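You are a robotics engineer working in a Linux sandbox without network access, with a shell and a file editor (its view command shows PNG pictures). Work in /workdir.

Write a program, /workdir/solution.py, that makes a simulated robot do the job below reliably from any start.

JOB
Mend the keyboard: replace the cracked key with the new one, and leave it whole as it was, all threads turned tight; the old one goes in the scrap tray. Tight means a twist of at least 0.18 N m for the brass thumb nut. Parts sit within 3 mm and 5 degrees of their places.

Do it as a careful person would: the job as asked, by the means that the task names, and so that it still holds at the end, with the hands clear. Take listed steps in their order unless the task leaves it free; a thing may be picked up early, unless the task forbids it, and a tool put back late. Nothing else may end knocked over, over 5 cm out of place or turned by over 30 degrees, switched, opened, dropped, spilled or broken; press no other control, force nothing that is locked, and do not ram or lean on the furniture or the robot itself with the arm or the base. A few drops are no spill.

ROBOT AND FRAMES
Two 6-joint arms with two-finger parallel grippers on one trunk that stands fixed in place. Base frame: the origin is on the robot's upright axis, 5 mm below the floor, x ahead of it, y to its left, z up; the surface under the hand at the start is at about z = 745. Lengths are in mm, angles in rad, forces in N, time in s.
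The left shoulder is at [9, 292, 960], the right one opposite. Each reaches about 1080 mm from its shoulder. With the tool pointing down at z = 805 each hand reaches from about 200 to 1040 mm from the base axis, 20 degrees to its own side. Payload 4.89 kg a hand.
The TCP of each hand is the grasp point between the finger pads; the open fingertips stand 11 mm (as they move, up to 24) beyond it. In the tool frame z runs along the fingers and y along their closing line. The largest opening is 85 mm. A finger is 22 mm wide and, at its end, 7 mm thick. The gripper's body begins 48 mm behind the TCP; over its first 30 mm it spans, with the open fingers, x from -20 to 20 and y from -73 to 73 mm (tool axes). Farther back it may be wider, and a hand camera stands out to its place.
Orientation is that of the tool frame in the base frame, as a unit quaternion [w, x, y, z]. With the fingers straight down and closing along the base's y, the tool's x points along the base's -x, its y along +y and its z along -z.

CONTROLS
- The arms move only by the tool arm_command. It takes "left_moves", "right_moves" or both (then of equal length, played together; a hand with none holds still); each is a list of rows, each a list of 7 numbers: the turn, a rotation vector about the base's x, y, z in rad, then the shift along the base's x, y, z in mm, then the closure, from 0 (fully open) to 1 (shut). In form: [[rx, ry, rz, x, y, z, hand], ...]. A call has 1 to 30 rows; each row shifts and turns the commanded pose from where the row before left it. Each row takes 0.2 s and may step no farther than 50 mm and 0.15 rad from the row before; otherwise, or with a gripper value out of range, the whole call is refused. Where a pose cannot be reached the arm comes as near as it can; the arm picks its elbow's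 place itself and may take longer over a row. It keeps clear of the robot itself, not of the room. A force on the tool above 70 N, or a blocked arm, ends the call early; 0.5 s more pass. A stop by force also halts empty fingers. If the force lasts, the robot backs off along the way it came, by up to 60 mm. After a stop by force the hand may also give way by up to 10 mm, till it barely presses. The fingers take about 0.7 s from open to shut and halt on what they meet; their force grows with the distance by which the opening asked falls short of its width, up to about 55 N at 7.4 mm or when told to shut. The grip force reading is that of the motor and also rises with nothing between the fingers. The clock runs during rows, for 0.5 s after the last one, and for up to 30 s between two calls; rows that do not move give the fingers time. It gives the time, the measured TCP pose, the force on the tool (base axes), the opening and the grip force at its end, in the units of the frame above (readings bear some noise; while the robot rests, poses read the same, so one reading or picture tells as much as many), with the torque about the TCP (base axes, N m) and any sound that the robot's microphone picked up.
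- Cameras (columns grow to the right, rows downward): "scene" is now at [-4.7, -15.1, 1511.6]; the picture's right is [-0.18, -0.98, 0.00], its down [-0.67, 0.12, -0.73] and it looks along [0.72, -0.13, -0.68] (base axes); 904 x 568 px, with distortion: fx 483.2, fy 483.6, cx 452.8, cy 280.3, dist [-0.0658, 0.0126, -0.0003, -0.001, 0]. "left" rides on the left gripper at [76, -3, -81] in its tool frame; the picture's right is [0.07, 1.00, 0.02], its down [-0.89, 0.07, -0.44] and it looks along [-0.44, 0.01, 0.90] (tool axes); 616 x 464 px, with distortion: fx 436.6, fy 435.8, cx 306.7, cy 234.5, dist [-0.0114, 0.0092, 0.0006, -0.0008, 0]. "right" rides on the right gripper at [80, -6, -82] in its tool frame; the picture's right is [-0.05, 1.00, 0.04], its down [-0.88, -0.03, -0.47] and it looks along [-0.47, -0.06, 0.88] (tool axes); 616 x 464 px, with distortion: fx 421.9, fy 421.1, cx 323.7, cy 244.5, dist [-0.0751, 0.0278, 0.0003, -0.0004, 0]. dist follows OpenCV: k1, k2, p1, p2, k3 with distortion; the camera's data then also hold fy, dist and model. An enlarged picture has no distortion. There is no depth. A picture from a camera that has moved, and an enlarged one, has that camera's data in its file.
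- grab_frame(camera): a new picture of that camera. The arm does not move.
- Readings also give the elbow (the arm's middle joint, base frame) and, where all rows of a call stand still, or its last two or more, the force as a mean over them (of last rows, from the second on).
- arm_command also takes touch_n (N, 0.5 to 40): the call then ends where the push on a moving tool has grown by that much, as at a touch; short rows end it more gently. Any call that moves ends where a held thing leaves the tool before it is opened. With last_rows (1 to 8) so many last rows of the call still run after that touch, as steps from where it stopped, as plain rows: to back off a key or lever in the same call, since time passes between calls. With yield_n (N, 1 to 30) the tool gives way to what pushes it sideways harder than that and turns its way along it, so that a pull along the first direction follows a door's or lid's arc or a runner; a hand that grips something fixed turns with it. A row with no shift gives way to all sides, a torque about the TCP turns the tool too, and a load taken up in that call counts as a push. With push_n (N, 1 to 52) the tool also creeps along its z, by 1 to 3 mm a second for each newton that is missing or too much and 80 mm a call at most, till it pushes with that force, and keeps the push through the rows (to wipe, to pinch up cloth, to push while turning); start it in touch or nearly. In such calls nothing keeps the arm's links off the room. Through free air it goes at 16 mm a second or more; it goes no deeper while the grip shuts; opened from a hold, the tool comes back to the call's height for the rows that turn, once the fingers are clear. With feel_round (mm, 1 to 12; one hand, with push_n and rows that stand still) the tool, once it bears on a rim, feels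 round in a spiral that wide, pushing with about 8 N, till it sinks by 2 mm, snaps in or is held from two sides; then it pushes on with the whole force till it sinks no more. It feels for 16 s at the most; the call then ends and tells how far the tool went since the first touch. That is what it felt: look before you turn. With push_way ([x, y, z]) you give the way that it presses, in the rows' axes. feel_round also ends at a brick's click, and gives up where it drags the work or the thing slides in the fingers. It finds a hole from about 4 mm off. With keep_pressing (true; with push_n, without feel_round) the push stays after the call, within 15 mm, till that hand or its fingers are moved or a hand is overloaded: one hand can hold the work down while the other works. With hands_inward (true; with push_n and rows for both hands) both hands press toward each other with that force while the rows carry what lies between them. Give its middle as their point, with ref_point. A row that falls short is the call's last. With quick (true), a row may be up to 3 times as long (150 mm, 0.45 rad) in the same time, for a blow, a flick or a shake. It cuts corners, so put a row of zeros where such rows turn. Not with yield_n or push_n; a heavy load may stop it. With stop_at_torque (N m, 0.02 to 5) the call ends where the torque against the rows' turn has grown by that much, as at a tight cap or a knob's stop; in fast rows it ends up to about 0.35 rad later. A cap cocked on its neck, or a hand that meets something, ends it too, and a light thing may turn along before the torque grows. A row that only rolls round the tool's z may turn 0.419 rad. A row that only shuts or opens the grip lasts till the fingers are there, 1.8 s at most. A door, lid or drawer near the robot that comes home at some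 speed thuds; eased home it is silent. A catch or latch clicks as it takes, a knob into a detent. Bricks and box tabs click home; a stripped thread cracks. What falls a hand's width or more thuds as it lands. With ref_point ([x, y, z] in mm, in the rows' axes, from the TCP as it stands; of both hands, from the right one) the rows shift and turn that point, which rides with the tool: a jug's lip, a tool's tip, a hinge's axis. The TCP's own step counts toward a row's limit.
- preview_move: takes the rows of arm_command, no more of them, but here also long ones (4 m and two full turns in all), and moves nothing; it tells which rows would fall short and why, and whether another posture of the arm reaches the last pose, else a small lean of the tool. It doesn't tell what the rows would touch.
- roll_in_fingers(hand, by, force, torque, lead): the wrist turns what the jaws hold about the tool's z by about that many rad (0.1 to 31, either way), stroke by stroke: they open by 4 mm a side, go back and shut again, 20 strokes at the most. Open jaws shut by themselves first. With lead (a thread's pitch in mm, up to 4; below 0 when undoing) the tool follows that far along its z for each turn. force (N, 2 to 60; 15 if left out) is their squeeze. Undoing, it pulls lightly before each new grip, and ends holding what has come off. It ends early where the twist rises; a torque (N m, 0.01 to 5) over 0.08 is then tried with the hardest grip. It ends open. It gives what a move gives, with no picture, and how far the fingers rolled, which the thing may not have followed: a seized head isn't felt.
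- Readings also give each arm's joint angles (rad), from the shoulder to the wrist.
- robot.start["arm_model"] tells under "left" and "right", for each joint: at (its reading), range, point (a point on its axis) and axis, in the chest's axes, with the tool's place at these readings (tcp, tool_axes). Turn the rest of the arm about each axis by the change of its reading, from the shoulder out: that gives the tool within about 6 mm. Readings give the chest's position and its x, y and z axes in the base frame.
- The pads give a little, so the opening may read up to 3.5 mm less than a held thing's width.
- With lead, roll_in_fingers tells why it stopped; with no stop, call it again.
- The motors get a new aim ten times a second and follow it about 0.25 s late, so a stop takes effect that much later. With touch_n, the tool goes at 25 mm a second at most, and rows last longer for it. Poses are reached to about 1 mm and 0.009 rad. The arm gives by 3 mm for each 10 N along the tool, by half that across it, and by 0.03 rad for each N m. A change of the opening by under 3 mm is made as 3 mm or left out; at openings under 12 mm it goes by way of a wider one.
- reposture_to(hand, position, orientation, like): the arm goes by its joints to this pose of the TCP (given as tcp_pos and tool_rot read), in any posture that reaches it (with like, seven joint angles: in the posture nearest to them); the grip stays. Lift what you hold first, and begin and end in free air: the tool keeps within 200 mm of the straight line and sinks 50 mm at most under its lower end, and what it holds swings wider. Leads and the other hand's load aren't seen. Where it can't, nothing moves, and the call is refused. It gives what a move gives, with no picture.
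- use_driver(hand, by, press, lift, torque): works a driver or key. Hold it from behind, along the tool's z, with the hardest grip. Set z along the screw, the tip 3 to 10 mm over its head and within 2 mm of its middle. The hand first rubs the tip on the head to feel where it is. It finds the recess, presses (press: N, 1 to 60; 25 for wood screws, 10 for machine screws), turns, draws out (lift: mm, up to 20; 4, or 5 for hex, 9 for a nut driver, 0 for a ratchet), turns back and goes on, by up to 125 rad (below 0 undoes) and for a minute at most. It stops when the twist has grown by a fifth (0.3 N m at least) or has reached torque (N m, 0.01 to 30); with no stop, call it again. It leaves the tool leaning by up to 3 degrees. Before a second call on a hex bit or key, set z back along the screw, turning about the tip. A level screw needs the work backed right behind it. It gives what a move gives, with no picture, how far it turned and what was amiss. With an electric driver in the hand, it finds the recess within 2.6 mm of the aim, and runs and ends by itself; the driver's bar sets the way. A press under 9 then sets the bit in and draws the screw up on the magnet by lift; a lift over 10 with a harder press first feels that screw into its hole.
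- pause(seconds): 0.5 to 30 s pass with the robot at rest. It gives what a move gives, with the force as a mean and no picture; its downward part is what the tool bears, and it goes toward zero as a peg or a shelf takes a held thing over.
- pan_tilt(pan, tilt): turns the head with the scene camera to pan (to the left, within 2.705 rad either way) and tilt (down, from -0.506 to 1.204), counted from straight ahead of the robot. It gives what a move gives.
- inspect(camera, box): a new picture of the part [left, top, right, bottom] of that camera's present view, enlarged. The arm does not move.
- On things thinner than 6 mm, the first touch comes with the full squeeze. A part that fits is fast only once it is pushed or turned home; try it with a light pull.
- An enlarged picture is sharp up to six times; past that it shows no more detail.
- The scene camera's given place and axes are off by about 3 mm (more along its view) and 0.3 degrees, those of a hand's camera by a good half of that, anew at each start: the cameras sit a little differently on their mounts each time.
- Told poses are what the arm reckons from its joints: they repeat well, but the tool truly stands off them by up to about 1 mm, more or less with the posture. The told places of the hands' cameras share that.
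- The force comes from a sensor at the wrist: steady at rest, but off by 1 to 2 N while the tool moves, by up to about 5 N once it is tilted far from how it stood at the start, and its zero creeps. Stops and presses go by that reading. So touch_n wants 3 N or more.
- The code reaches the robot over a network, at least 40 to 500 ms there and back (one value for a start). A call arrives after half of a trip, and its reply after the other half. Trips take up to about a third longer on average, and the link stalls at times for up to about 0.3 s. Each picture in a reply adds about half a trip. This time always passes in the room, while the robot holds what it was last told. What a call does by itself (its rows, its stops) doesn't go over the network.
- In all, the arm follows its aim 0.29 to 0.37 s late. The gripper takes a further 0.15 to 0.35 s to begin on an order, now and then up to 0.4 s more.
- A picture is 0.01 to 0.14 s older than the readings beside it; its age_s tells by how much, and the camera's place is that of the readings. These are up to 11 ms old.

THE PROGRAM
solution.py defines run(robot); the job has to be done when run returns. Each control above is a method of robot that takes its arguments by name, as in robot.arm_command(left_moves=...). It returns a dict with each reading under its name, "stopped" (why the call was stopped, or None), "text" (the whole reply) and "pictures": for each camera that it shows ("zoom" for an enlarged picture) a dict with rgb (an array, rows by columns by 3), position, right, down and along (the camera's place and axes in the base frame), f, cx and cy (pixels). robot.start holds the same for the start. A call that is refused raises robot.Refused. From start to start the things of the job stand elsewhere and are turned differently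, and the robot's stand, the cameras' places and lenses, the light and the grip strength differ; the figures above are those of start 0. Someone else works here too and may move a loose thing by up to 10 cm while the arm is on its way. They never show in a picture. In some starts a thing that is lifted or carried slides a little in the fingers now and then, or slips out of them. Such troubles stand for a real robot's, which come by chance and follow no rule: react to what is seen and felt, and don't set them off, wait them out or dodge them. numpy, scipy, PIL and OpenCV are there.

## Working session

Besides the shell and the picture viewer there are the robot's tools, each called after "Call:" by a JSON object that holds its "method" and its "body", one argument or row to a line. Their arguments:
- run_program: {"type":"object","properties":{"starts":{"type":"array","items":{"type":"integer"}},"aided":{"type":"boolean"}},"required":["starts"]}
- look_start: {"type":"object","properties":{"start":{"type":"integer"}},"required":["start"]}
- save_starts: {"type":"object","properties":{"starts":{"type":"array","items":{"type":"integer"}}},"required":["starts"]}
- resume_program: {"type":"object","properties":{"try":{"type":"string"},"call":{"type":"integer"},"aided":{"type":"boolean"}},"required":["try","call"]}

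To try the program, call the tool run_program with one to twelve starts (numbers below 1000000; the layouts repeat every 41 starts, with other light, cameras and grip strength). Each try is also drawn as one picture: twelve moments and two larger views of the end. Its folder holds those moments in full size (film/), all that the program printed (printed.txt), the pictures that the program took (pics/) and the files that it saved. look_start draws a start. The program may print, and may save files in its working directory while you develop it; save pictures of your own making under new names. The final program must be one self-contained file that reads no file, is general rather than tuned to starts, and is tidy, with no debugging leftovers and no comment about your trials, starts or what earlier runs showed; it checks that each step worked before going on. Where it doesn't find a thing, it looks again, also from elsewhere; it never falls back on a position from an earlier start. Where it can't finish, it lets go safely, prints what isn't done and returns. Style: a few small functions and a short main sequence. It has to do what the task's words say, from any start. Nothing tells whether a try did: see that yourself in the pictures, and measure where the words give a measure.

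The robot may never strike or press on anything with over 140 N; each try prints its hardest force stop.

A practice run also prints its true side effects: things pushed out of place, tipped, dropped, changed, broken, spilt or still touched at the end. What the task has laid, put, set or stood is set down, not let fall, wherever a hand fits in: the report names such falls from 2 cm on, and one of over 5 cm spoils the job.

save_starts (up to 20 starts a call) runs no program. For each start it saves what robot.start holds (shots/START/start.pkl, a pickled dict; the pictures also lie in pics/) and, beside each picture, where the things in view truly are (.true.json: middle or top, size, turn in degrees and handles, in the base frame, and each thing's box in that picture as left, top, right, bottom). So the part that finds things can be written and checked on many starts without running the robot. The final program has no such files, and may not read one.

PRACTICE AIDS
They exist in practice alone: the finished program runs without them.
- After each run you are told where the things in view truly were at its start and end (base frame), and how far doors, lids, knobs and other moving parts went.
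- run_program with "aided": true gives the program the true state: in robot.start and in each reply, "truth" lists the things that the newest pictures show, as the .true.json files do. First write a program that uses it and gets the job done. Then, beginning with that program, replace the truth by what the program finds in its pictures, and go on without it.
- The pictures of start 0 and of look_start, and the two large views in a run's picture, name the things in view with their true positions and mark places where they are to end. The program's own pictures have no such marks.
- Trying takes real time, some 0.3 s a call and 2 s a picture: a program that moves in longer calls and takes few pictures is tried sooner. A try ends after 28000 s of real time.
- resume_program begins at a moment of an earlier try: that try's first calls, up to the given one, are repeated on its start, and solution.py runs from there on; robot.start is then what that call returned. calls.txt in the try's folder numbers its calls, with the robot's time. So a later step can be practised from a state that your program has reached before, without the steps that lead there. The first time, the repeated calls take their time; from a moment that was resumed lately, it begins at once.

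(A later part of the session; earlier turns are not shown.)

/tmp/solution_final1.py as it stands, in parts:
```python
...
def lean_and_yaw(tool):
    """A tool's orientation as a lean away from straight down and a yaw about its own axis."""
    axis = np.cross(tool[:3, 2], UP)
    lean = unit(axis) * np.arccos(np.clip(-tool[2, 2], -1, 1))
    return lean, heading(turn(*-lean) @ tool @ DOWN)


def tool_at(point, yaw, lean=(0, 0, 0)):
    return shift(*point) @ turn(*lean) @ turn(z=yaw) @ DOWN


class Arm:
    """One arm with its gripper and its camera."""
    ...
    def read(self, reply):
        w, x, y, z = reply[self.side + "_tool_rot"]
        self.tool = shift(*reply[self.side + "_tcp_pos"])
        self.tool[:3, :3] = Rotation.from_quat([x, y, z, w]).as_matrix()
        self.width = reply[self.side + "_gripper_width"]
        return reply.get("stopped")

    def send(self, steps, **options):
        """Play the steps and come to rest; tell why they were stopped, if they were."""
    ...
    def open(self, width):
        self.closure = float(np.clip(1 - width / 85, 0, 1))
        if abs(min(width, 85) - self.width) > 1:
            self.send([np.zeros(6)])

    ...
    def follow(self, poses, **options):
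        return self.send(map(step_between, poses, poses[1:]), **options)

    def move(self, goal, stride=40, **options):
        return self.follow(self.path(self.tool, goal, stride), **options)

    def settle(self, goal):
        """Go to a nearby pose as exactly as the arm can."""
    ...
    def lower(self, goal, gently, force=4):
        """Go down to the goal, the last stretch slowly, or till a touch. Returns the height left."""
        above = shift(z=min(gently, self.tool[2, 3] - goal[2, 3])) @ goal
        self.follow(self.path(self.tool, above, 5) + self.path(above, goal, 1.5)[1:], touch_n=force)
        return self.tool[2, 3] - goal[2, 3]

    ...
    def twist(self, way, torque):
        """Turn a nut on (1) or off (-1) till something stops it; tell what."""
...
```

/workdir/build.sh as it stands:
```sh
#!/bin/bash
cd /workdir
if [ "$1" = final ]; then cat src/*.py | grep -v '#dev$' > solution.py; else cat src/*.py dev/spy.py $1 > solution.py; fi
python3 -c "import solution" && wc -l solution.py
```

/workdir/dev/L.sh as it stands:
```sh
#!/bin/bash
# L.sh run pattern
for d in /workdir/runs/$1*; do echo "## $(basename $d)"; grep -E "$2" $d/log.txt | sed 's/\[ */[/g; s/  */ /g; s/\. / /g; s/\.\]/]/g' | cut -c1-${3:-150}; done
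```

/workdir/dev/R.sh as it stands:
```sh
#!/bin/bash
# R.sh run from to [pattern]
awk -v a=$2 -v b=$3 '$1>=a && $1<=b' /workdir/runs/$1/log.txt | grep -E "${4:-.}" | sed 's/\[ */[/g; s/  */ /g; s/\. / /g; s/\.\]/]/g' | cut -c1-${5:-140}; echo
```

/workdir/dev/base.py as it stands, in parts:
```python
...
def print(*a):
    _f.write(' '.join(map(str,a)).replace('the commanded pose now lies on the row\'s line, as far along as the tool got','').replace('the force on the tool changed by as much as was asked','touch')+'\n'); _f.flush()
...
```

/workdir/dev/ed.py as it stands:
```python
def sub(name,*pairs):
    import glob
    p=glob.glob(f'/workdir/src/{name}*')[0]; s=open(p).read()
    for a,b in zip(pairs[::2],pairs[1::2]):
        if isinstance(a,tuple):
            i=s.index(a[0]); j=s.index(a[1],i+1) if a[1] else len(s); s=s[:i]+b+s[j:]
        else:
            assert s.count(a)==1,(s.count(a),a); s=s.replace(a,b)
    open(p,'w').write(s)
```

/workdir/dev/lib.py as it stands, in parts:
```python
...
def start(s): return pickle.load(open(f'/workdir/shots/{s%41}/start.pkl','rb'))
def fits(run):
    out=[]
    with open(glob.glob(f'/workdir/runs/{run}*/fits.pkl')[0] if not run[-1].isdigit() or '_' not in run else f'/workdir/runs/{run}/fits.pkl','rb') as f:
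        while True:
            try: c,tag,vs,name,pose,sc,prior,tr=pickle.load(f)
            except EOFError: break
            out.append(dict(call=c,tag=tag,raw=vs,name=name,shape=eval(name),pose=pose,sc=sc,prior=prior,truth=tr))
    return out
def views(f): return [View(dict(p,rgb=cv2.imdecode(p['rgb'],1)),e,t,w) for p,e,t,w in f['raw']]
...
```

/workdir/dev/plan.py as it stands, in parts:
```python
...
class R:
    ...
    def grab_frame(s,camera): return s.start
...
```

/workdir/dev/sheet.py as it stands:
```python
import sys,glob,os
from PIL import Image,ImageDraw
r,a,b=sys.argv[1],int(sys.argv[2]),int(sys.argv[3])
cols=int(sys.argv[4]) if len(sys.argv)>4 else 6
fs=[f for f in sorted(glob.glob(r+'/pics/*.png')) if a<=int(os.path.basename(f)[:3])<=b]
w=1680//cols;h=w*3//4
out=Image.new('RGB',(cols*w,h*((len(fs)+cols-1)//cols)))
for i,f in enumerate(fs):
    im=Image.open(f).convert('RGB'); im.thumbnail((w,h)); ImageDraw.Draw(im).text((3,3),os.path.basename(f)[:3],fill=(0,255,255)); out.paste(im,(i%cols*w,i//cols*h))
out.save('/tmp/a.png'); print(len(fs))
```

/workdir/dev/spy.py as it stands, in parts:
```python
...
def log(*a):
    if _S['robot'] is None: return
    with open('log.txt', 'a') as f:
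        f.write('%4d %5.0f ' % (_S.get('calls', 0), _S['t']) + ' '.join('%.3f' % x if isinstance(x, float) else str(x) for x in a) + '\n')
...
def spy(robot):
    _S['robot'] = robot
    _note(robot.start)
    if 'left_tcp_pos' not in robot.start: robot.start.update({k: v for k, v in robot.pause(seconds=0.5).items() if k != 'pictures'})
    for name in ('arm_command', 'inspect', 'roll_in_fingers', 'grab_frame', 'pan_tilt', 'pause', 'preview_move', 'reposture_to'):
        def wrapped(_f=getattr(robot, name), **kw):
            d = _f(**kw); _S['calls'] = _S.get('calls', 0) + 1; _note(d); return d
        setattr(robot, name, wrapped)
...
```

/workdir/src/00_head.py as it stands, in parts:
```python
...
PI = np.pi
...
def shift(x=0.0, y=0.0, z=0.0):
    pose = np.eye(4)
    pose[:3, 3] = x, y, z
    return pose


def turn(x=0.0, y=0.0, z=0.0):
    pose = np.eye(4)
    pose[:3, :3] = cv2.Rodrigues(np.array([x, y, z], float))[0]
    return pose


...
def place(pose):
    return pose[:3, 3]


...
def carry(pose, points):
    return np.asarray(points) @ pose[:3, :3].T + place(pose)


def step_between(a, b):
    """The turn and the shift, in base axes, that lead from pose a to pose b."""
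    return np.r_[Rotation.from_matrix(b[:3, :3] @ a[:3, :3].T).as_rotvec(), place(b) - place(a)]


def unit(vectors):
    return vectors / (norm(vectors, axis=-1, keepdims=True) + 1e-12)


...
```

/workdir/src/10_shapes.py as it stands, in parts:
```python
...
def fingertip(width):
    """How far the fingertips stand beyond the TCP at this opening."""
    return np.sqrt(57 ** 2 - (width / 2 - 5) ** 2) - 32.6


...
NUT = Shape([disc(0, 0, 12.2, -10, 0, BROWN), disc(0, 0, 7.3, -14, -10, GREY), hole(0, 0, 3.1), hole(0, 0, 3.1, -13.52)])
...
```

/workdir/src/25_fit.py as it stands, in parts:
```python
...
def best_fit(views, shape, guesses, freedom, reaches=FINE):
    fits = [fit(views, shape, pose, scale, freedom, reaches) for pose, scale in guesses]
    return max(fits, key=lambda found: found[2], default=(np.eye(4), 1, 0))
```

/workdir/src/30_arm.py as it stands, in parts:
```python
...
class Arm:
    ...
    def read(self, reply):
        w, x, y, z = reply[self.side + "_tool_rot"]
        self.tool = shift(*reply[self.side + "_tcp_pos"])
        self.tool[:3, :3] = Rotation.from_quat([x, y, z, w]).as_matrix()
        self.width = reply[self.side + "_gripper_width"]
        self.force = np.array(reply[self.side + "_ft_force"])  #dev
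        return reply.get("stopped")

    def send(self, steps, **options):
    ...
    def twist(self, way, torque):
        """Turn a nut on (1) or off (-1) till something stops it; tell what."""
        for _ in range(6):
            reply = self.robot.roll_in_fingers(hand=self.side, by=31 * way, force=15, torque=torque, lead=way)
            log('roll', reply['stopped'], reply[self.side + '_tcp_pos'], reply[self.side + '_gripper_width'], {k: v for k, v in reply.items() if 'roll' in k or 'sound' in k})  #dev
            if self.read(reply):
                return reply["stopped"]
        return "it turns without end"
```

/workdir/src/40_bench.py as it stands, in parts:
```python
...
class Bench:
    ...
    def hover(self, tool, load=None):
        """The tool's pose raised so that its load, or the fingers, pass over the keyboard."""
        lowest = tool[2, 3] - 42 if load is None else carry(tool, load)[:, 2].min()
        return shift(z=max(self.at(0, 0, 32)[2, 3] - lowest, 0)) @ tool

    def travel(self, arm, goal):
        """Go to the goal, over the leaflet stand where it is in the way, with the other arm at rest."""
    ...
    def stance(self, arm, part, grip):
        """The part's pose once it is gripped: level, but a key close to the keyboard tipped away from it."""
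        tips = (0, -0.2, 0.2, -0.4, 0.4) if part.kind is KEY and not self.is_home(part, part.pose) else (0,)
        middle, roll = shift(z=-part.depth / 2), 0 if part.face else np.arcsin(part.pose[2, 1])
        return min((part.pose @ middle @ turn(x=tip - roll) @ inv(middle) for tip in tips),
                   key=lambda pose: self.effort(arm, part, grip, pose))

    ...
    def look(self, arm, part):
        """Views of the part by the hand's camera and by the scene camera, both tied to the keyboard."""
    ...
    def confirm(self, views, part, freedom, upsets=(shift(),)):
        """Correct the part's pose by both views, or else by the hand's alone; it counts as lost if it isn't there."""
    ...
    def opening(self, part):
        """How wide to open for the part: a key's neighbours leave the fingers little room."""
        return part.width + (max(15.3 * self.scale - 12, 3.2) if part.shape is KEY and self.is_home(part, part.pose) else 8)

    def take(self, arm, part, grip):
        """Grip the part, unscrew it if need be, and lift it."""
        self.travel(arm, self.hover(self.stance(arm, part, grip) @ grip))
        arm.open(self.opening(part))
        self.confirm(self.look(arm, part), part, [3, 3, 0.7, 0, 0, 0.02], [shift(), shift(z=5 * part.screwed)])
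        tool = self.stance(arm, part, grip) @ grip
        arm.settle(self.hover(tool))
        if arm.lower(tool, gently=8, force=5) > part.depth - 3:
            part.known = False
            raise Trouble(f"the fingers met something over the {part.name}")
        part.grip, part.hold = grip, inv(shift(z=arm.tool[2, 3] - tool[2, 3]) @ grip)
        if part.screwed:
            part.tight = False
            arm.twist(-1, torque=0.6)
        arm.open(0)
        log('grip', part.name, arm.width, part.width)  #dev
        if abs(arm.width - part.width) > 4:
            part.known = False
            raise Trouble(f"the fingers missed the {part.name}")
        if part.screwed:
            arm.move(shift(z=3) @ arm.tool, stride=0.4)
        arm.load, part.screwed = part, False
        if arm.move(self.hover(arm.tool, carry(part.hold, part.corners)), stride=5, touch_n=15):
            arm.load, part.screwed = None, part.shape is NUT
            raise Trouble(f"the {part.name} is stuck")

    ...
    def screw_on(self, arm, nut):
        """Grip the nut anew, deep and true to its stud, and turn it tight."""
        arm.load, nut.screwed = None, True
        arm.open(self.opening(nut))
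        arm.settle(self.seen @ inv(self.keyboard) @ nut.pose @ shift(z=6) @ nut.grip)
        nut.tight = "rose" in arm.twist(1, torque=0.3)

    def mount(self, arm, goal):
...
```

```bash
cd /workdir && dev/R.sh 039_start27 66 130 . 170 | head -70; dev/L.sh 039_start3 "TROUBLE|bring|mounted|tray|STOP|SOUND" 130
```

```text
 69 370 look [0 0 6.8 -0.3 -1.1 0.9] [0.2 -1.5 0 ]
 69 370 confirm 2 thumb nut 0.880 moved [0.8 -0.1 -0 0.7 -1 -0.7] ERR [-0.2 -0.2 -1.1] tilt 0
 69 370 == bring thumb nut right lean [0.1 -0.1 0 ] at [2.5 -2.5 13.6] to [95.8 -195.5 7.8]
 70 383 travel left [430 470.1 1200 ] lift 0 miss [0 -6 -4 -0.9 0.5 0 ] None
 71 388 travel right [902.5 -16.8 863.6] lift 0 miss [-0.8 0.6 -2.1 0.2 0.8 -0.6] None
 74 390 look [0 0 1.4 -0.8 -0.8 -0.5] [-0.7 -0.2 0 ]
 74 390 confirm 2 thumb nut 0.720 moved [0 0 -0 -0.4 -0.1 0.5] ERR [-0.1 -1.1 0.5] tilt 0
 75 396 lower -0.600 [1 -0.2 -0.2] 31.300
 76 467 roll None [903.7, -15.1, 828.1] 36.800 {'fingers rolled': -14.661}
 77 533 roll None [903.9, -15.2, 830.9] 35.600 {'fingers rolled': -12.566}
 78 598 roll None [903.1, -16.3, 834.2] 35.600 {'fingers rolled': -12.566}
 79 631 roll the grip shut on nothing [902.3, -20.1, 839.4] 0.000 {'fingers rolled': -3.142}
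 79 631 grip thumb nut 0.000 23.466
 79 631 !! TROUBLE the fingers missed the thumb nut
 82 639 travel right [879.9 -20.3 900.5] lift 0 miss [-0.3 0.1 3.3 0.3 0.2 0.9] None
 85 646 travel right [878.5 -22.2 900.2] lift 0 miss [0.5 -2.5 -4 0.9 1.3 -0.6] None
 87 651 travel right [880.7 -22.9 900.5] lift 0 miss [1.7 -2.1 0.9 -0.4 0.4 0.9] None
 88 651 spotted thumb nut 3 face 0 [96.3 0.3 24.3] -0.000 0.71 0.30 0.51 ERR [-0.9 -0.4 -0.2] tilt 0
 88 651 == bring thumb nut right lean [0.1 -0.1 0 ] at [2.5 -2.5 13.6] to [95.8 -195.5 7.8]
 89 669 travel right [903 -15.9 863.6] lift 0 miss [-1.6 2.7 4.4 0.8 0.3 0.1] None
 92 672 look [0 0 -0.3 -0.5 -0.8 -0.2] [-0.7 -0.5 0 ]
 92 672 confirm 2 thumb nut 0.790 moved [-0 0 0 0.6 -0.2 1 ] ERR [-0.3 -0.6 0.7] tilt 0
 95 680 lower -0.200 [0.4 -1 -0.2] 32.000
 96 729 roll the grip shut on nothing [902.7, -17.7, 840.0] 0.000 {'fingers rolled': -5.568}
 96 729 grip thumb nut 0.000 23.466
 96 729 !! TROUBLE the fingers missed the thumb nut
 99 738 travel right [880.1 -20.2 900.5] lift 0 miss [7.3 1.6 -1.6 1.2 0.7 1 ] None
 102 745 travel right [878.7 -22.1 900.2] lift 0 miss [1.7 -2.5 4.4 -0.2 0.1 -0.3] None
 104 750 travel right [880.9 -22.8 900.5] lift 0 miss [0.2 -1.2 -2 0.4 -0.4 -0.2] None
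 105 750 spotted thumb nut 3 face 0 [96.3 0.4 24.3] -0.000 0.71 0.29 0.51 ERR [-0.6 -0.5 -0.3] tilt 0
 105 750 == bring thumb nut left lean [-0 -0.3 0 ] at [-0 -7.1 14.5] to [-176 -116.4 -44.8]
 106 769 travel right [430 -469.9 1200 ] lift 0 miss [-4 -2 -4 -1.2 0.1 -0.7] None
 107 774 travel left [898.4 -12.6 863.6] lift 0 miss [2 0.8 2 0.1 0.4 -0.1] None
 109 774 look [0 0 -0.8 -0.6 0.3 0.3] [-0.8 -1.6 -0 ]
 109 774 confirm 2 thumb nut 0.760 moved [0 -0 0 0.7 -3 4.9] ERR [0.1 -3.5 4.6] tilt 0
 111 781 lower 0.400 [-1.4 1.3 0.7] 31.500
 112 782 roll the grip shut on nothing [895.1, -12.8, 839.9] 0.000 {'fingers rolled': 0.0}
 112 782 grip thumb nut 0.000 23.466
 112 782 !! TROUBLE the fingers missed the thumb nut
 115 791 travel left [430 470.1 1200 ] lift 0 miss [-4 -2 2 -0.5 0 -0.3] None
 116 796 travel right [877.3 -20.1 900.5] lift 0 miss [-0.4 -2.9 3.6 -0.1 0.1 0.3] None
 118 801 travel right [876 -22 900.2] lift 0 miss [-4.4 2.8 -5.3 -0.4 1.1 0.3] None
 120 806 travel right [878.2 -22.7 900.5] lift 0 miss [4.1 3.2 2.9 0.1 0 0.2] None
 121 806 spotted thumb nut 3 face 0 [96.2 0.4 24.4] -0.001 0.70 0.32 0.51 ERR [-0.7 -0.3 -0.1] tilt 0
 121 806 == bring thumb nut left lean [-0 -0.3 0 ] at [-0 -7.1 14.5] to [-176 -116.4 -44.8]
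 122 825 travel right [430 -469.9 1200 ] lift 0 miss [2 4 2 -0.1 1.4 -0.3] None
 123 830 travel left [898.6 -12.6 863.6] lift 0 miss [6.7 2.8 4.9 0 -0.3 -0.3] None
 126 832 look [0 0 -1.3 -0.5 0.3 0.4] [-0.7 -1.7 0 ]
 126 832 confirm 2 thumb nut 0.790 moved [0 -0 0 1 -2.9 4.7] ERR [0.2 -3.2 4.6] tilt 0
 130 842 lower 0.100 [-1.3 0.9 0.8] 32.000

## 039_start31
 35 105 == bring name board left lean [-0.6 -0.1 0 ] at [53.8 0 -0.7] to [0 47.5 41.2]
 51 146 == bring name board right lean [0 0 -0] at [-0 0 -3] to [-365.7 22.2 -15.6]
 67 192 == bring thumb nut right lean [0 -0 0] at [0 0 11.2] to [-221.6 -36.9 -48.3]
 86 452 == bring thumb nut left lean [0 -0 0] at [0 0 11.2] to [103.4 47.5 8.5]
 105 692 == bring thumb nut right lean [0.2 -0.2 0 ] at [5 5 13.5] to [-221.6 -96 -48.3]
 121 740 == bring stop rail right lean [-0 -0 0] at [0 -0 12.3] to [-424.8 -36.9 -50.4]
 136 781 spotted scrap tray 1 face 0 [351.5 -67.5 -32.1] 1.334 0.60 no truth
 136 781 spotted scrap tray 1 face 0 [-267.3 97.7 -33.5] -0.014 0.11 no truth
 143 798 spotted scrap tray 3 face 0 [355.3 -72.8 -35.8] 1.336 0.73 no truth
 143 798 == bring cracked key right lean [-0.1 -0 0 ] at [18.1 -0 14.1] to [-36.9 47.5 25.3]
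 158 838 == bring cracked key left lean [0 0 -0] at [14.5 -0 12.8] to [365.4 -64.4 -27.2]
 170 869 confirm 2 scrap tray 0.460 moved [-0 0 2.4 0.7 0.1 -0.7] no truth
 183 900 spotted scrap tray 3 face 0 [355.6 -72.5 -36.6] 1.337 0.69 no truth
 192 925 == bring new key left lean [-0 -0 0] at [-0 0 10.7] to [36.9 47.5 25.3]
 207 966 == bring new key right lean [0 -0.1 0 ] at [3.6 -0 12 ] to [-49.5 -69.3 0 ]
 225 1010 mounted new key [6.5 7.3 -0.5 0.8 0.1 0.9]
 225 1010 == bring stop rail right lean [-0 -0 0] at [0 -0 12.3] to [0 0 6.3]
 231 1025 !! TROUBLE the fingers met something over the stop rail
 239 1043 == bring stop rail right lean [0.1 0 -0 ] at [-3.6 -0 13.7] to [0 0 6.3]
 258 1093 mounted stop rail [6.6 2.2 5.3 0.3 0.6 0.2]
 258 1093 == bring thumb nut right lean [0 -0 0] at [0 0 11.2] to [-105.1 0 21.1]
 279 1300 mounted thumb nut [3.9 -3.7 1.7 -0.2 0.9 1 ]
 279 1300 == bring thumb nut right lean [-0.2 -0.2 0 ] at [5 5 13.5] to [103.4 47.5 8.5]
 292 1343 == bring thumb nut left lean [0 -0 0] at [0 0 11.2] to [105.1 0 21.1]
 318 1559 mounted thumb nut [3.1 -4.6 2.3 -0.7 0.8 -0.2]
 318 1559 == bring name board right lean [0 0 -0] at [-0 0 -3] to [0 47.5 41.2]
 332 1601 == bring name board left lean [-0.6 -0.1 0 ] at [53.8 0 -0.7] to [0 -98.7 41.2]
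 351 1643 mounted name board [-51.7 -2.2 0.8 -0.4 -0.2 -1.4]
## 039_start34
 31 95 == bring name board right lean [0 -0 0] at [-0 0 -3.4] to [-369.8 22.4 -15.8]
 46 138 == bring thumb nut right lean [-0 -0 0] at [0 0 11.1] to [-192.1 -7.5 -48.9]
 64 371 == bring thumb nut right lean [-0 -0 0] at [0 0 11.1] to [-192.1 -67.2 -48.9]
 81 600 == bring stop rail right lean [0 -0 0] at [-0 0 12.1] to [-376.2 -37.4 -51 ]
 99 644 spotted scrap tray 1 face 0 [356.1 -74.2 -35.5] 1.593 0.31 no truth
 99 644 spotted scrap tray 1 face 0 [-306.3 -38.7 -33.9] 0.001 0.29 no truth
 105 660 spotted scrap tray 3 face 0 [356.4 -77 -36.8] 1.591 0.79 no truth
 105 660 == bring cracked key right lean [-0 0 0] at [14.5 -0 12.6] to [37.4 48 25.6]
 120 698 == bring cracked key left lean [0 0 -0] at [14.5 -0 12.6] to [364.2 -66.1 -28.3]
 134 732 confirm 2 scrap tray 0.260 moved [0 -0 1.5 0.1 -0.6 0 ] no truth
 134 732 confirm 1 scrap tray 0.880 moved [0 0 -0.9 -0 -0.4 -0.2] no truth
 147 764 spotted scrap tray 3 face 0 [356.5 -76.6 -37.1] 1.591 0.82 no truth
 156 788 == bring new key left lean [-0 0 0] at [-0 0 10.5] to [37.4 48 25.6]
 172 831 == bring new key right lean [-0 -0 0] at [0 -0 10.5] to [-50.1 -70.1 0 ]
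 192 876 mounted new key [6.4 23 4.8 0.9 -0 0.6]
 192 876 == bring stop rail right lean [0 -0 0] at [-0 0 12.1] to [0 0 6.4]
 201 898 !! TROUBLE the fingers missed the stop rail
 210 922 == bring stop rail right lean [0 -0 0] at [-0 0 12.1] to [0 0 6.4]
 228 964 mounted stop rail [0.8 1.6 -4 -0.1 0.5 -0.3]
 228 964 == bring thumb nut right lean [-0 -0 0] at [0 0 11.1] to [-106.3 0 21.3]
 235 983 STOP stopped in row 6 (right hand): the held thing left the tool; the commanded pose is now the measured one
 235 983 !! TROUBLE the thumb nut slipped out of the fingers
 244 1002 == bring thumb nut right lean [-0 -0 0] at [0 0 11.1] to [-106.3 0 21.3]
 269 1219 mounted thumb nut [-2.6 0.7 5.7 -0.2 -1.6 -1.5]
 269 1219 == bring thumb nut right lean [-0 -0 0] at [0 0 11.1] to [106.3 -0 21.3]
 291 1426 mounted thumb nut [-0.7 6.8 0.4 0.4 0.6 -0.5]
 291 1426 == bring name board right lean [0 -0 0] at [-0 0 -3.4] to [0 -99.8 41.6]
 308 1465 mounted name board [-54.2 -7.8 10.1 0.6 0.7 -0.7]
```

```bash
cd /workdir && dev/R.sh 039_start27 130 280 "roll|STOP|TROUBLE|confirm|lower|bring" 170 | head -70; python3 dev/sheet.py runs/039_start27 90 160 6
```

```text
 130 842 lower 0.100 [-1.3 0.9 0.8] 32.000
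 131 859 roll the grip shut on nothing [893.4, -11.9, 839.3] 0.000 {'fingers rolled': -0.14}
 131 859 !! TROUBLE the fingers missed the thumb nut
 140 883 == bring thumb nut left lean [-0 -0.3 0 ] at [-0 -7.1 14.5] to [-176 -116.4 -44.8]
 145 909 confirm 2 thumb nut 0.770 moved [-0 0 0 0.7 -3 5 ] ERR [-0.1 -3.4 4.5] tilt 0
 148 917 lower 0.700 [-1.2 1.1 0.7] 32.000
 149 919 roll the grip shut on nothing [894.2, -12.8, 839.7] 0.000 {'fingers rolled': 0.0}
 149 919 !! TROUBLE the fingers missed the thumb nut
 158 943 == bring thumb nut right lean [0.1 -0.1 0 ] at [2.5 -2.5 13.6] to [95.8 -195.5 7.8]
 162 963 confirm 2 thumb nut 0.830 moved [0 -0 0 0.3 -0.5 1 ] ERR [-0.6 -1 0.7] tilt 0
 166 973 lower 0.400 [0.6 -0.6 0.7] 31.500
 167 1024 roll the grip shut on nothing [902.1, -18.8, 839.7] 0.000 {'fingers rolled': -5.253}
 167 1024 !! TROUBLE the fingers missed the thumb nut
 176 1044 == bring thumb nut left lean [-0.2 -0.2 0 ] at [-5 -5 14.5] to [-176 -116.4 -44.8]
 181 1071 confirm 2 thumb nut 0.730 moved [-0 0 -0 0.4 0.5 1.1] ERR [-0.5 0.1 0.5] tilt 0
 185 1081 lower 0.800 [-1.8 2.2 1.6] 32.000
 186 1089 roll the force on the tool passed its limit at 118 N (the readings are from after the stop); the commanded pose is now the measured one [899.4, -6.8, 839.0] 0.0
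 186 1089 !! TROUBLE the fingers missed the thumb nut
 195 1113 == bring thumb nut left lean [-0 -0.3 0 ] at [-0 -7.1 14.5] to [-176 -116.4 -44.8]
 200 1139 confirm 2 thumb nut 0.740 moved [-0 -0 0 0.8 -3 4.9] ERR [0.1 -3.3 4.4] tilt 0
 203 1147 lower 0.500 [-1.5 1.3 1.4] 32.000
 204 1150 roll the grip shut on nothing [893.9, -12.5, 839.5] 0.000 {'fingers rolled': 0.0}
 204 1150 !! TROUBLE the fingers missed the thumb nut
 213 1173 == bring thumb nut left lean [-0 -0.3 0 ] at [-0 -7.1 14.5] to [-176 -116.4 -44.8]
 218 1200 confirm 2 thumb nut 0.740 moved [0 -0 0 0.7 -3.3 4.8] ERR [-0 -3.9 4.5] tilt 0
 220 1206 lower 0.200 [-1.7 1.7 0.9] 32.000
 221 1209 roll the grip shut on nothing [894.3, -13.9, 839.6] 0.000 {'fingers rolled': 0.0}
 221 1209 !! TROUBLE the fingers missed the thumb nut
 230 1233 == bring thumb nut left lean [-0 -0.3 0 ] at [-0 -7.1 14.5] to [-176 -116.4 -44.8]
 235 1259 confirm 2 thumb nut 0.770 moved [-0 0 0 0.9 -3.3 5 ] ERR [0.2 -3.8 4.4] tilt 0
 238 1267 lower 0.300 [-1.4 1.4 0.5] 32.000
 239 1284 roll the grip shut on nothing [893.2, -12.0, 839.4] 0.000 {'fingers rolled': -0.14}
 239 1284 !! TROUBLE the fingers missed the thumb nut
 248 1308 == bring thumb nut left lean [-0 -0.3 0 ] at [-0 -7.1 14.5] to [-176 -116.4 -44.8]
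 253 1333 confirm 2 thumb nut 0.790 moved [-0 0 0 0.6 -2.7 4.6] ERR [-0.2 -3.1 4.4] tilt 0
 255 1340 lower 0.500 [-1.6 1.3 0.6] 32.000
 256 1360 roll the grip shut on nothing [892.7, -14.7, 839.4] 0.000 {'fingers rolled': -1.361}
 256 1360 !! TROUBLE the fingers missed the thumb nut
 265 1384 == bring thumb nut left lean [-0 -0.3 0 ] at [-0 -7.1 14.5] to [-176 -116.4 -44.8]
 270 1410 confirm 2 thumb nut 0.770 moved [-0 -0 0 0.7 -2.9 4.9] ERR [-0 -3.5 4.5] tilt 0
 272 1416 lower 0.100 [-1.5 1.2 1 ] 32.000
 273 1434 roll the grip shut on nothing [892.9, -11.3, 839.1] 0.000 {'fingers rolled': -0.122}
 273 1434 !! TROUBLE the fingers missed the thumb nut

19
```

View /tmp/a.png

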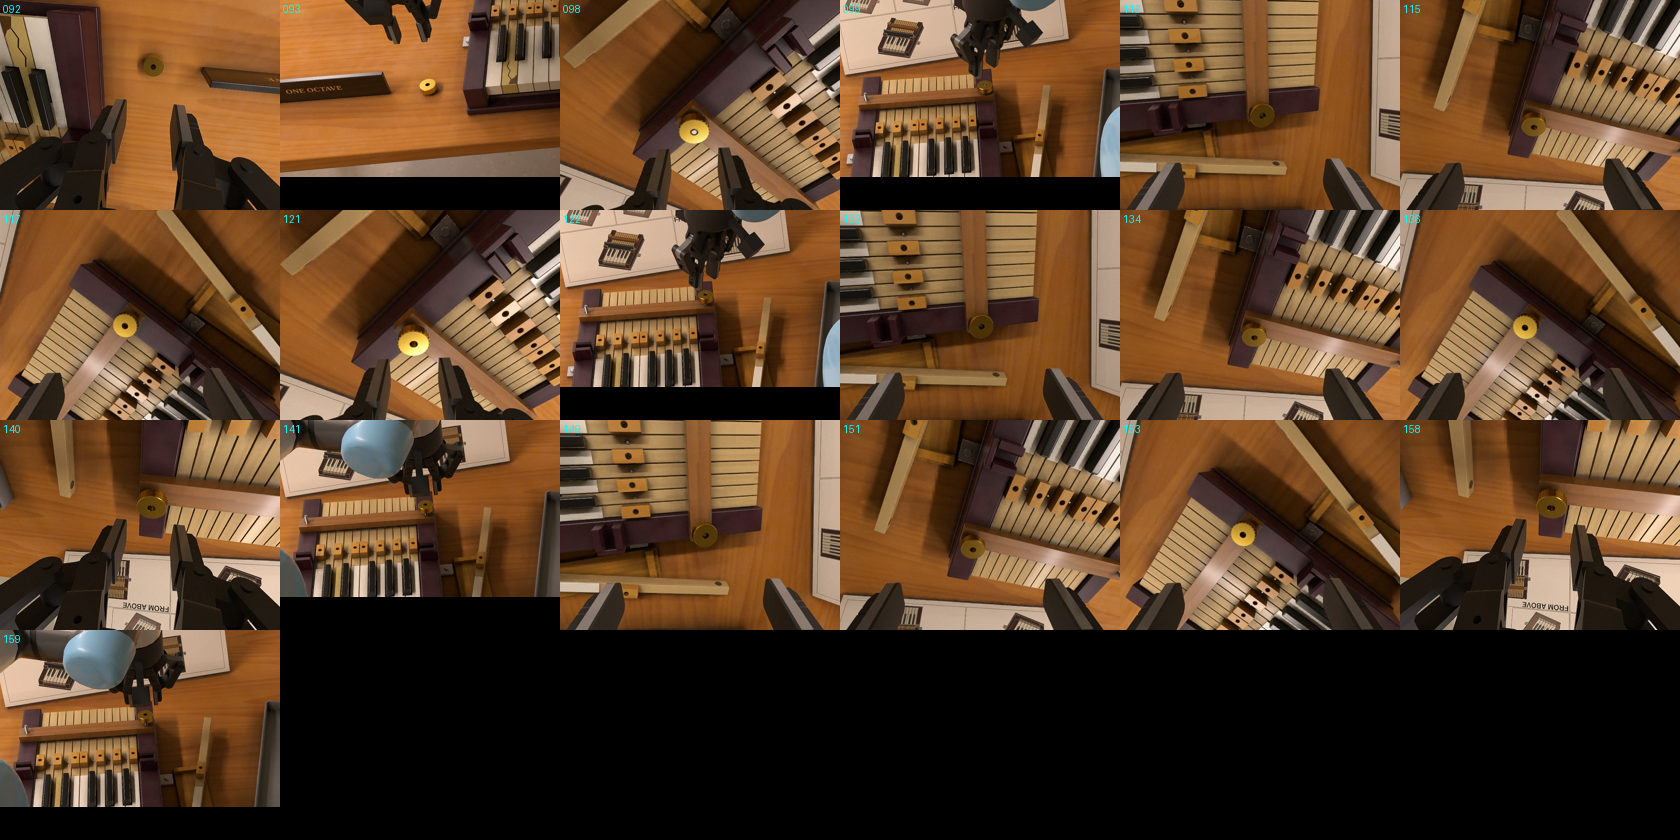

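```bash
cd /workdir && cat > dev/q3.py <<'E'
exec(open('/workdir/dev/lib.py').read())
import os
rows=[]
for r in sorted(os.listdir('/workdir/runs')):
    if r[:3] not in sys.argv[1:]: continue
    kb=None
    for f in fits(r):
        if f['tag']=='seat': kb=f['prior']; seen=f['pose']
        if f['tag']=='conf' and f['name']=='NUT' and len(f['raw'])==2:
            ts=[t for t in f['truth'] if 'nut' in t['name']]
            if not ts: continue
            c=lambda P: carry(P,[0,0,-7*f['sc']])
            t=min(ts,key=lambda t:norm(c(f['pose'])-t['centre']))['centre']
            if norm(c(f['pose'])-t)>12: continue
            vs=views(f); rays=[unit(t-place(v.eye)) for v in vs]; ang=np.degrees(np.arccos(rays[0]@rays[1]))
            loc=place(inv(kb)@f['prior'])/f['sc']
            home=abs(abs(loc[0])-99.6)<8 and abs(loc[1])<8
            kind='held' if home and loc[2]>38 else 'home' if home else 'table'
            e=c(f['pose'])-t; out=[e]
            if kind=='home':
                for fr in [3,3,.7],[.3,.3,3],[.15,.15,3]:
                    p,_,q=best_fit(vs,NUT,[(f['prior']@shift(z=z),f['sc']) for z in (0,5)],fr); out.append(c(p)-t)
            rows.append((kind,ang,r,f['call'],np.array(out)))
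for kind in 'held','home','table':
    for lo,hi in (0,12),(12,20),(20,30),(30,50),(50,180):
        R=[x for x in rows if x[0]==kind and lo<=x[1]<hi]
        if R:
            E=np.array([x[4] for x in R]); lat=norm(E[...,:2],axis=2); z=abs(E[...,2])
            print(kind,lo,hi,len(R),'lat',lat.mean(0),lat.max(0),'z',z.mean(0),z.max(0))
E
OMP_NUM_THREADS=1 python3 dev/q3.py 035 036 039
```

```text
held 0 12 12 lat [0.82] [1.62] z [1.07] [2.8]
held 12 20 20 lat [0.8] [1.6] z [0.81] [2.62]
held 20 30 8 lat [0.7] [1.28] z [0.47] [1.28]
home 0 12 8 lat [3.54 3.55 0.58 0.73] [3.94 3.98 0.74 0.82] z [4.41 4.42 1.07 1.08] [4.56 4.58 1.4  1.29]
home 12 20 20 lat [1.25 1.23 1.06 1.12] [3.49 3.5  1.59 1.69] z [1.7  1.46 1.53 1.54] [5.35 4.86 2.52 2.59]
home 20 30 40 lat [0.74 0.74 0.91 1.05] [2.22 2.26 1.85 2.05] z [0.75 0.63 1.1  1.28] [5.36 5.42 2.41 2.66]
home 30 50 15 lat [0.78 0.76 0.86 0.99] [1.19 1.23 1.28 1.6 ] z [0.63 0.46 0.75 0.71] [1.46 1.18 1.86 1.82]
home 50 180 11 lat [0.62 0.63 0.7  0.99] [1.08 0.96 1.16 1.62] z [0.43 0.32 0.53 0.73] [1.21 1.08 2.09 2.23]
table 12 20 4 lat [1.32] [2.23] z [0.24] [0.45]
table 20 30 52 lat [1.12] [4.2] z [1.05] [4.17]
table 30 50 37 lat [0.9] [1.74] z [0.85] [2.75]
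```

```bash
cd /workdir && cat > /tmp/e.py <<'E'
exec(open('/workdir/dev/ed.py').read())
sub('40',
('    def take(self','        tool = self.stance(arm, part, grip) @ grip\n'),
'''    def crank(self, arm, nut, way, torque):
        """Turn a nut with a slanting hand, stroke by stroke about its stud. Tells whether the torque was reached."""
        def stroke(squeeze, angles, limit):
            tools = [nut.pose @ turn(z=-way * angle) @ nut.grip for angle in angles]
            arm.open(self.opening(nut))
            arm.settle(tools[0])
            arm.open(nut.width - squeeze)
            before = arm.moment, arm.force  #dev
            stopped = arm.follow(tools, stop_at_torque=limit)
            log('stroke', squeeze, arm.tool[2, 3], arm.width, 'M', before[0] * 100, arm.moment * 100, 'F', before[1], arm.force, 'left', step_between(arm.tool, tools[-1])[2], stopped)  #dev
            return "twist" in str(stopped) or "torque" in str(stopped)

        for _ in range(80 if way > 0 else 45):
            if stroke(2, np.linspace(-0.5, 0.5, 8), 0.1) and stroke(10, np.linspace(-0.25, 0.25, 28), torque):
                return True
            nut.pose[2, 3] = np.clip(nut.pose[2, 3] - way / (2 * PI), *(self.seen @ nut.seat)[2, 3] + np.array([0, 6]))
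        return False

    def turn_nut(self, arm, nut, way, torque):
        """Turn the nut on (1) or off (-1). Tells whether the torque was reached."""
        slanting = norm(lean_and_yaw(nut.grip)[0]) > 0.01
        return self.crank(arm, nut, way, torque) if slanting else arm.twist(way, torque)

    def take(self, arm, part, grip):
        """Grip the part, unscrew it if need be, and lift it."""
        self.travel(arm, self.hover(self.stance(arm, part, grip) @ grip))
        arm.open(self.opening(part))
        leeway = ([0.35, 0.35, 3], [shift(), shift(z=5)]) if part.screwed else ([3, 3, 0.7, 0, 0, 0.02],)
        self.confirm(self.look(arm, part), part, *leeway)
''',
'            arm.twist(-1, torque=0.6)\n','            self.turn_nut(arm, part, -1, torque=0.6)\n',
'''        arm.settle(self.seen @ inv(self.keyboard) @ nut.pose @ shift(z=6) @ nut.grip)
        nut.tight = "rose" in arm.twist(1, torque=0.3)
''','''        seated = self.seen @ inv(self.keyboard) @ nut.pose
        nut.pose = seated @ shift(z=6)
        arm.settle(nut.pose @ nut.grip)
        nut.tight, nut.pose = self.turn_nut(arm, nut, 1, torque=0.3), seated
''')
sub('30',
'''till something stops it; tell what."""''','''about the tool's axis till something stops it. Tells whether the torque did."""''',
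'''                return reply["stopped"]
        return "it turns without end"
''','''                return "rose" in reply["stopped"]
        return False
''',
'''_ft_force"])  #dev
''','''_ft_force"])  #dev
        self.moment = np.array(reply[self.side + "_moment"])  #dev
''')
E
python3 /tmp/e.py; ./build.sh
```

```text
1200 solution.py
```

Call:
{"method": "run_program", "body": {
  "starts": [27],
  "aided": true
}}

```text
start 27: the program ran to its end; ended at 2062 s after 671 calls; force stops 0; side effects: none; picture: runs/040_start27/film.png
truly, at the start (base frame, mm): c piano key middle [834.0, 152.0, 776.0], turned -90.0 degrees; c sharp piano key middle [859.0, 143.0, 776.0], turned -90.0 degrees; new key middle [807.0, -93.0, 757.0], turned -102.0 degrees; d sharp piano key middle [859.0, 115.0, 776.0], turned -90.0 degrees; e piano key middle [834.0, 106.0, 776.0], turned -90.0 degrees; f piano key middle [833.0, 84.0, 776.0], turned -90.0 degrees; f sharp piano key middle [858.0, 75.0, 776.0], turned -90.0 degrees; g piano key middle [833.0, 61.0, 776.0], turned -90.0 degrees; g sharp piano key middle [858.0, 49.0, 776.0], turned -90.0 degrees; a piano key middle [833.0, 38.0, 776.0], turned -90.0 degrees; a sharp piano key middle [858.0, 23.0, 776.0], turned -90.0 degrees; b piano key middle [833.0, 15.0, 776.0], turned -90.0 degrees; key stop rail middle [907.0, 83.0, 790.0], turned -90.0 degrees; name board middle [816.0, 84.0, 806.0], turned -90.0 degrees; brass thumb nut middle [908.0, 180.0, 803.0], turned -90.0 degrees; brass thumb nut middle [906.0, -14.0, 803.0], turned -90.0 degrees
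truly, at the end (base frame, mm): c piano key middle [834.0, 152.0, 776.0], turned -90.0 degrees; c sharp piano key middle [859.0, 143.0, 776.0], turned -90.0 degrees; new key middle [833.0, 129.0, 776.0], turned -91.0 degrees; d sharp piano key middle [859.0, 115.0, 776.0], turned -90.0 degrees; e piano key middle [834.0, 106.0, 776.0], turned -90.0 degrees; f piano key middle [833.0, 84.0, 776.0], turned -90.0 degrees; f sharp piano key middle [858.0, 75.0, 776.0], turned -90.0 degrees; g piano key middle [833.0, 61.0, 776.0], turned -90.0 degrees; g sharp piano key middle [858.0, 49.0, 776.0], turned -90.0 degrees; a piano key middle [833.0, 38.0, 776.0], turned -90.0 degrees; a sharp piano key middle [858.0, 23.0, 776.0], turned -90.0 degrees; b piano key middle [833.0, 15.0, 776.0], turned -90.0 degrees; key stop rail middle [907.0, 83.0, 790.0], turned -91.0 degrees; name board middle [815.0, 84.0, 806.0], turned -90.0 degrees; brass thumb nut middle [908.0, 180.0, 803.0], turned -79.0 degrees; brass thumb nut middle [906.0, -14.0, 803.0], turned 106.0 degrees
The keyboard is mended.
```

```bash
cd /workdir && grep -n "stroke" runs/040_start27/log.txt | wc -l; dev/R.sh 040_start27 60 700 "stroke|TROUBLE|bring thumb|mounted|STOP|SOUND|grip thumb" 210 | awk '/stroke 2/ && /None/ {n++; if (n%5!=1) next} {print}'
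```

```text
80
 60 348 grip thumb nut 23.700 23.473
 68 371 == bring thumb nut right lean [0.1 -0.1 0 ] at [2.5 -2.5 13.6] to [95.8 -195.6 7.8]
 80 406 STOP stopped in row 2 (right hand): the torque grew by the amount asked; the commanded pose is now the measured one
 80 406 stroke 2 825.000 23.900 M [7 12 2] [-1 -2 15] F [1.6 -0.7 -0.2] [-0.1 0.2 -0.6] left 0.943 stopped in row 2 (right hand): the torque grew by the amount asked; the commanded pose is now the measured one
 86 422 stroke 10 825.300 23.700 M [26 -9 7] [6 3 -1] F [-1.3 -0.1 2.3] [0.4 -0.3 -0.2] left 0.005 None
 91 435 stroke 2 825.300 23.900 M [22 5 2] [-2 7 -1] F [0.4 -1.3 0 ] [4.9 -2.4 -0.5] left -0.001 None
 116 496 stroke 2 825.700 23.700 M [20 9 1] [3 0 -1] F [0.8 -0.8 -0.5] [4.1 -3 -1.2] left -0.004 None
 143 559 stroke 2 826.100 24.400 M [8 -2 0] [4 2 -4] F [0.8 2.2 -0.2] [2.3 0 -0.3] left -0.002 None
 167 618 stroke 2 826.700 23.700 M [15 -6 3] [0 7 -3] F [-0.5 -0.9 0.8] [4.4 -3.2 0.2] left -0.001 None
 193 680 stroke 2 828.000 23.900 M [18 1 3] [0 2 -3] F [0.1 -1.1 -0.4] [6.1 0.8 -1.4] left 0.003 None
 219 744 stroke 2 828.300 23.700 M [20 -1 4] [-11 -3 -4] F [-0.1 -1.1 -0.4] [4.2 -2.2 -0.1] left 0.002 None
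 244 804 stroke 2 829.300 23.900 M [10 0 1] [4 -4 -6] F [-0.3 -0.5 1.6] [2.7 -1 -0.2] left -0.003 None
 267 862 stroke 2 828.900 23.900 M [21 0 2] [2 12 2] F [-0.1 -1.4 0.1] [1.3 -0.5 0.4] left -0.001 None
 288 914 stroke 2 829.400 23.700 M [24 10 4] [-5 14 0] F [0.8 -1.6 -0.4] [1.7 0.4 -0.2] left -0.003 None
 302 949 grip thumb nut 23.900 23.473
 310 966 == bring thumb nut left lean [-0 -0 0] at [-0 -0 12.3] to [-176 -116.4 -44.8]
 319 992 grip thumb nut 23.900 23.473
 403 1211 mounted new key [10 9.4 0.1 -0.1 0 -0.6]
 420 1254 mounted stop rail [-4.7 -4 -1.9 0.3 0.8 0.3]
 420 1254 == bring thumb nut left lean [-0 -0 0] at [-0 -0 12.3] to [-97.4 0 19.6]
 426 1273 grip thumb nut 23.200 23.473
 443 1469 mounted thumb nut [8 1.6 1.1 -0.2 1.1 -0.6]
 443 1469 == bring thumb nut left lean [-0 -0 0] at [-0 -0 12.3] to [95.8 -195.6 7.8]
 448 1489 grip thumb nut 0.000 23.473
 448 1489 !! TROUBLE the fingers missed the thumb nut
 457 1511 == bring thumb nut left lean [-0 -0 0] at [-0 -0 12.3] to [95.8 -195.6 7.8]
 464 1541 grip thumb nut 24.400 23.473
 471 1560 == bring thumb nut right lean [0.1 -0.1 0 ] at [2.5 -2.5 13.6] to [97.4 0 19.6]
 479 1588 grip thumb nut 23.700 23.473
 497 1628 stroke 2 829.700 23.700 M [7 -4 -3] [38 4 4] F [3.3 -0.3 0.6] [0 -2.2 -0.3] left 0.002 None
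 518 1682 stroke 2 828.900 23.700 M [25 -6 1] [33 -12 7] F [-0.4 -2 0.1] [-2 0.4 0.1] left 0.004 None
 541 1740 stroke 2 828.500 23.700 M [15 -8 -2] [50 4 7] F [2.1 -2.9 0.9] [-0.1 -3.5 0.3] left 0.000 None
 566 1800 stroke 2 827.000 23.700 M [10 -15 -3] [39 3 8] F [2.8 -0.6 0.9] [-0.1 -1.2 0.9] left 0.004 None
 589 1856 stroke 2 826.700 23.700 M [9 11 1] [33 8 4] F [3.6 -2.7 1.1] [-1.3 -4.1 1 ] left 0.002 None
 612 1913 stroke 2 825.800 23.700 M [19 15 2] [33 8 8] F [1 -1.5 0.8] [1.1 2.3 0.6] left 0.002 None
 634 1968 stroke 2 825.800 23.900 M [18 8 1] [36 9 8] F [0.7 -1.6 1.3] [-0.5 0.2 0.9] left 0.006 None
 638 1978 STOP stopped in row 9 (right hand): the torque grew by the amount asked; the commanded pose is now the measured one
 638 1978 stroke 2 824.600 24.400 M [15 9 2] [39 -1 -3] F [4.6 -0.4 0.8] [-0.7 -1.4 0.8] left -0.033 stopped in row 9 (right hand): the torque grew by the amount asked; the commanded pose is now the measured on
 642 1991 STOP stopped in row 17 (right hand): the torque grew by the amount asked; the commanded pose is now the measured one
 642 1991 stroke 10 825.500 23.700 M [47 19 5] [32 17 -5] F [2.5 -4.1 1 ] [1.1 -1.3 0.8] left -0.211 stopped in row 17 (right hand): the torque grew by the amount asked; the commanded pose is now the measured o
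 646 1995 mounted thumb nut [6.7 7.6 0.5 0.7 0.3 1.3]
 670 2055 mounted name board [31.7 -13.1 -8 -0.3 0.3 -1.9]
```

```bash
cd /workdir && cat > /tmp/t.py <<'E'
def run(robot):
    spy(robot)
    if 'arm_model' not in robot.start: robot.start['arm_model']={'left':{'point':[[60,420,0]]},'right':{'point':[[60,-420,0]]}}
    def nut(y):
        return min((t for t in robot.grab_frame(camera='scene')['truth'] if 'nut' in t['name']),key=lambda t:abs(t['centre'][1]-y))
    for side,y,p in ('right',-14,0.15),('left',180,0):
        arm=Arm(robot,side); t=nut(y)
        top=shift(*t['centre'])@shift(z=6.8)
        g=turn(z=PI/4*(p>0))@tool_at([0,0,11*p-11.7],0,[0,-p,0])@shift(z=-fingertip(23.5))
        arm.move(shift(z=60)@top@g); arm.open(32); arm.settle(shift(z=30)@top@g); arm.lower(top@g,8); arm.settle(top@g)
        m0=arm.moment; arm.open(0)
        for k in range(14):
            print(side,k,'twist %.2f'%-(arm.moment-m0)[2],'yaw',nut(y)['yaw'],arm.force)
            if -(arm.moment-m0)[2]>0.42: break
            arm.send([[0,0,-0.006,0,0,0]])
        arm.open(32); arm.move(shift(z=60)@arm.tool); arm.move(arm.rest)
E
./build.sh /tmp/t.py
```

```text
1216 solution.py
```

Call:
{"method": "resume_program", "body": {
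  "try": "040_start27",
  "call": 671,
  "aided": true
}}

```text
start 27: the program ran to its end; ended at 2175 s after 79 calls; force stops 0; side effects: none; picture: runs/041_start27/film.png
truly, at the start (base frame, mm): c piano key middle [834.0, 152.0, 776.0], turned -90.0 degrees; c sharp piano key middle [859.0, 143.0, 776.0], turned -90.0 degrees; new key middle [807.0, -93.0, 757.0], turned -102.0 degrees; d sharp piano key middle [859.0, 115.0, 776.0], turned -90.0 degrees; e piano key middle [834.0, 106.0, 776.0], turned -90.0 degrees; f piano key middle [833.0, 84.0, 776.0], turned -90.0 degrees; f sharp piano key middle [858.0, 75.0, 776.0], turned -90.0 degrees; g piano key middle [833.0, 61.0, 776.0], turned -90.0 degrees; g sharp piano key middle [858.0, 49.0, 776.0], turned -90.0 degrees; a piano key middle [833.0, 38.0, 776.0], turned -90.0 degrees; a sharp piano key middle [858.0, 23.0, 776.0], turned -90.0 degrees; b piano key middle [833.0, 15.0, 776.0], turned -90.0 degrees; key stop rail middle [907.0, 83.0, 790.0], turned -90.0 degrees; name board middle [816.0, 84.0, 806.0], turned -90.0 degrees; brass thumb nut middle [908.0, 180.0, 803.0], turned -90.0 degrees; brass thumb nut middle [906.0, -14.0, 803.0], turned -90.0 degrees
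truly, at the end (base frame, mm): c piano key middle [834.0, 152.0, 776.0], turned -90.0 degrees; c sharp piano key middle [859.0, 143.0, 776.0], turned -90.0 degrees; new key middle [833.0, 129.0, 776.0], turned -91.0 degrees; d sharp piano key middle [859.0, 115.0, 776.0], turned -90.0 degrees; e piano key middle [834.0, 106.0, 776.0], turned -90.0 degrees; f piano key middle [833.0, 84.0, 776.0], turned -90.0 degrees; f sharp piano key middle [858.0, 75.0, 776.0], turned -90.0 degrees; g piano key middle [833.0, 61.0, 776.0], turned -90.0 degrees; g sharp piano key middle [858.0, 49.0, 776.0], turned -90.0 degrees; a piano key middle [833.0, 38.0, 776.0], turned -90.0 degrees; a sharp piano key middle [858.0, 23.0, 776.0], turned -90.0 degrees; b piano key middle [833.0, 15.0, 776.0], turned -90.0 degrees; key stop rail middle [907.0, 83.0, 790.0], turned -91.0 degrees; name board middle [815.0, 84.0, 806.0], turned -90.0 degrees; brass thumb nut middle [908.0, 180.0, 803.0], turned -83.0 degrees; brass thumb nut middle [906.0, -14.0, 803.0], turned 103.0 degrees
right 0 twist -0.06 yaw 106.0 [-2.5 -0.4  2.6]
right 1 twist -0.13 yaw 106.0 [-2.6 -1.5  1.8]
right 2 twist -0.06 yaw 106.0 [-2.8 -2.1  2. ]
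right 3 twist -0.21 yaw 106.0 [-2.6 -1.2  2.3]
right 4 twist -0.21 yaw 105.0 [-3.1 -1.1  1.8]
right 5 twist -0.13 yaw 105.0 [-2.8 -2.3  1.7]
right 6 twist -0.20 yaw 105.0 [-1.8 -1.6  2.1]
right 7 twist -0.21 yaw 105.0 [-4.7 -1.   3. ]
right 8 twist -0.18 yaw 105.0 [-3.9 -2.1  2.3]
right 9 twist -0.24 yaw 104.0 [-4.6 -1.   2.2]
right 10 twist -0.34 yaw 104.0 [-4.3 -1.   2.7]
right 11 twist -0.11 yaw 104.0 [-2.4 -1.9  1.8]
right 12 twist -0.30 yaw 104.0 [-5.1 -1.4  2.5]
right 13 twist -0.21 yaw 103.0 [-4.7 -1.4  2.8]
left 0 twist -0.00 yaw -79.0 [ 0.7  0.8 -0.6]
left 1 twist -0.07 yaw -79.0 [-0.4  1.1  0.3]
left 2 twist -0.06 yaw -79.0 [-0.1 -0.1 -0.3]
left 3 twist -0.00 yaw -79.0 [ 0.6 -1.  -0.4]
left 4 twist -0.13 yaw -80.0 [ 0.7  1.3 -0.3]
left 5 twist -0.15 yaw -80.0 [0.1 1.8 0.2]
left 6 twist -0.00 yaw -80.0 [ 0.6 -0.8 -0.5]
left 7 twist -0.02 yaw -81.0 [ 0.3 -1.1 -0.4]
left 8 twist -0.13 yaw -81.0 [-0.1  0.   0.1]
left 9 twist -0.01 yaw -81.0 [ 0.  -1.1 -0.4]
left 10 twist -0.03 yaw -82.0 [ 0.7 -0.2 -0.3]
left 11 twist -0.15 yaw -82.0 [-0.1  1.2  0.2]
left 12 twist -0.11 yaw -82.0 [-0.7  0.5  0.5]
left 13 twist -0.01 yaw -82.0 [ 1.  -0.5 -0.5]
```

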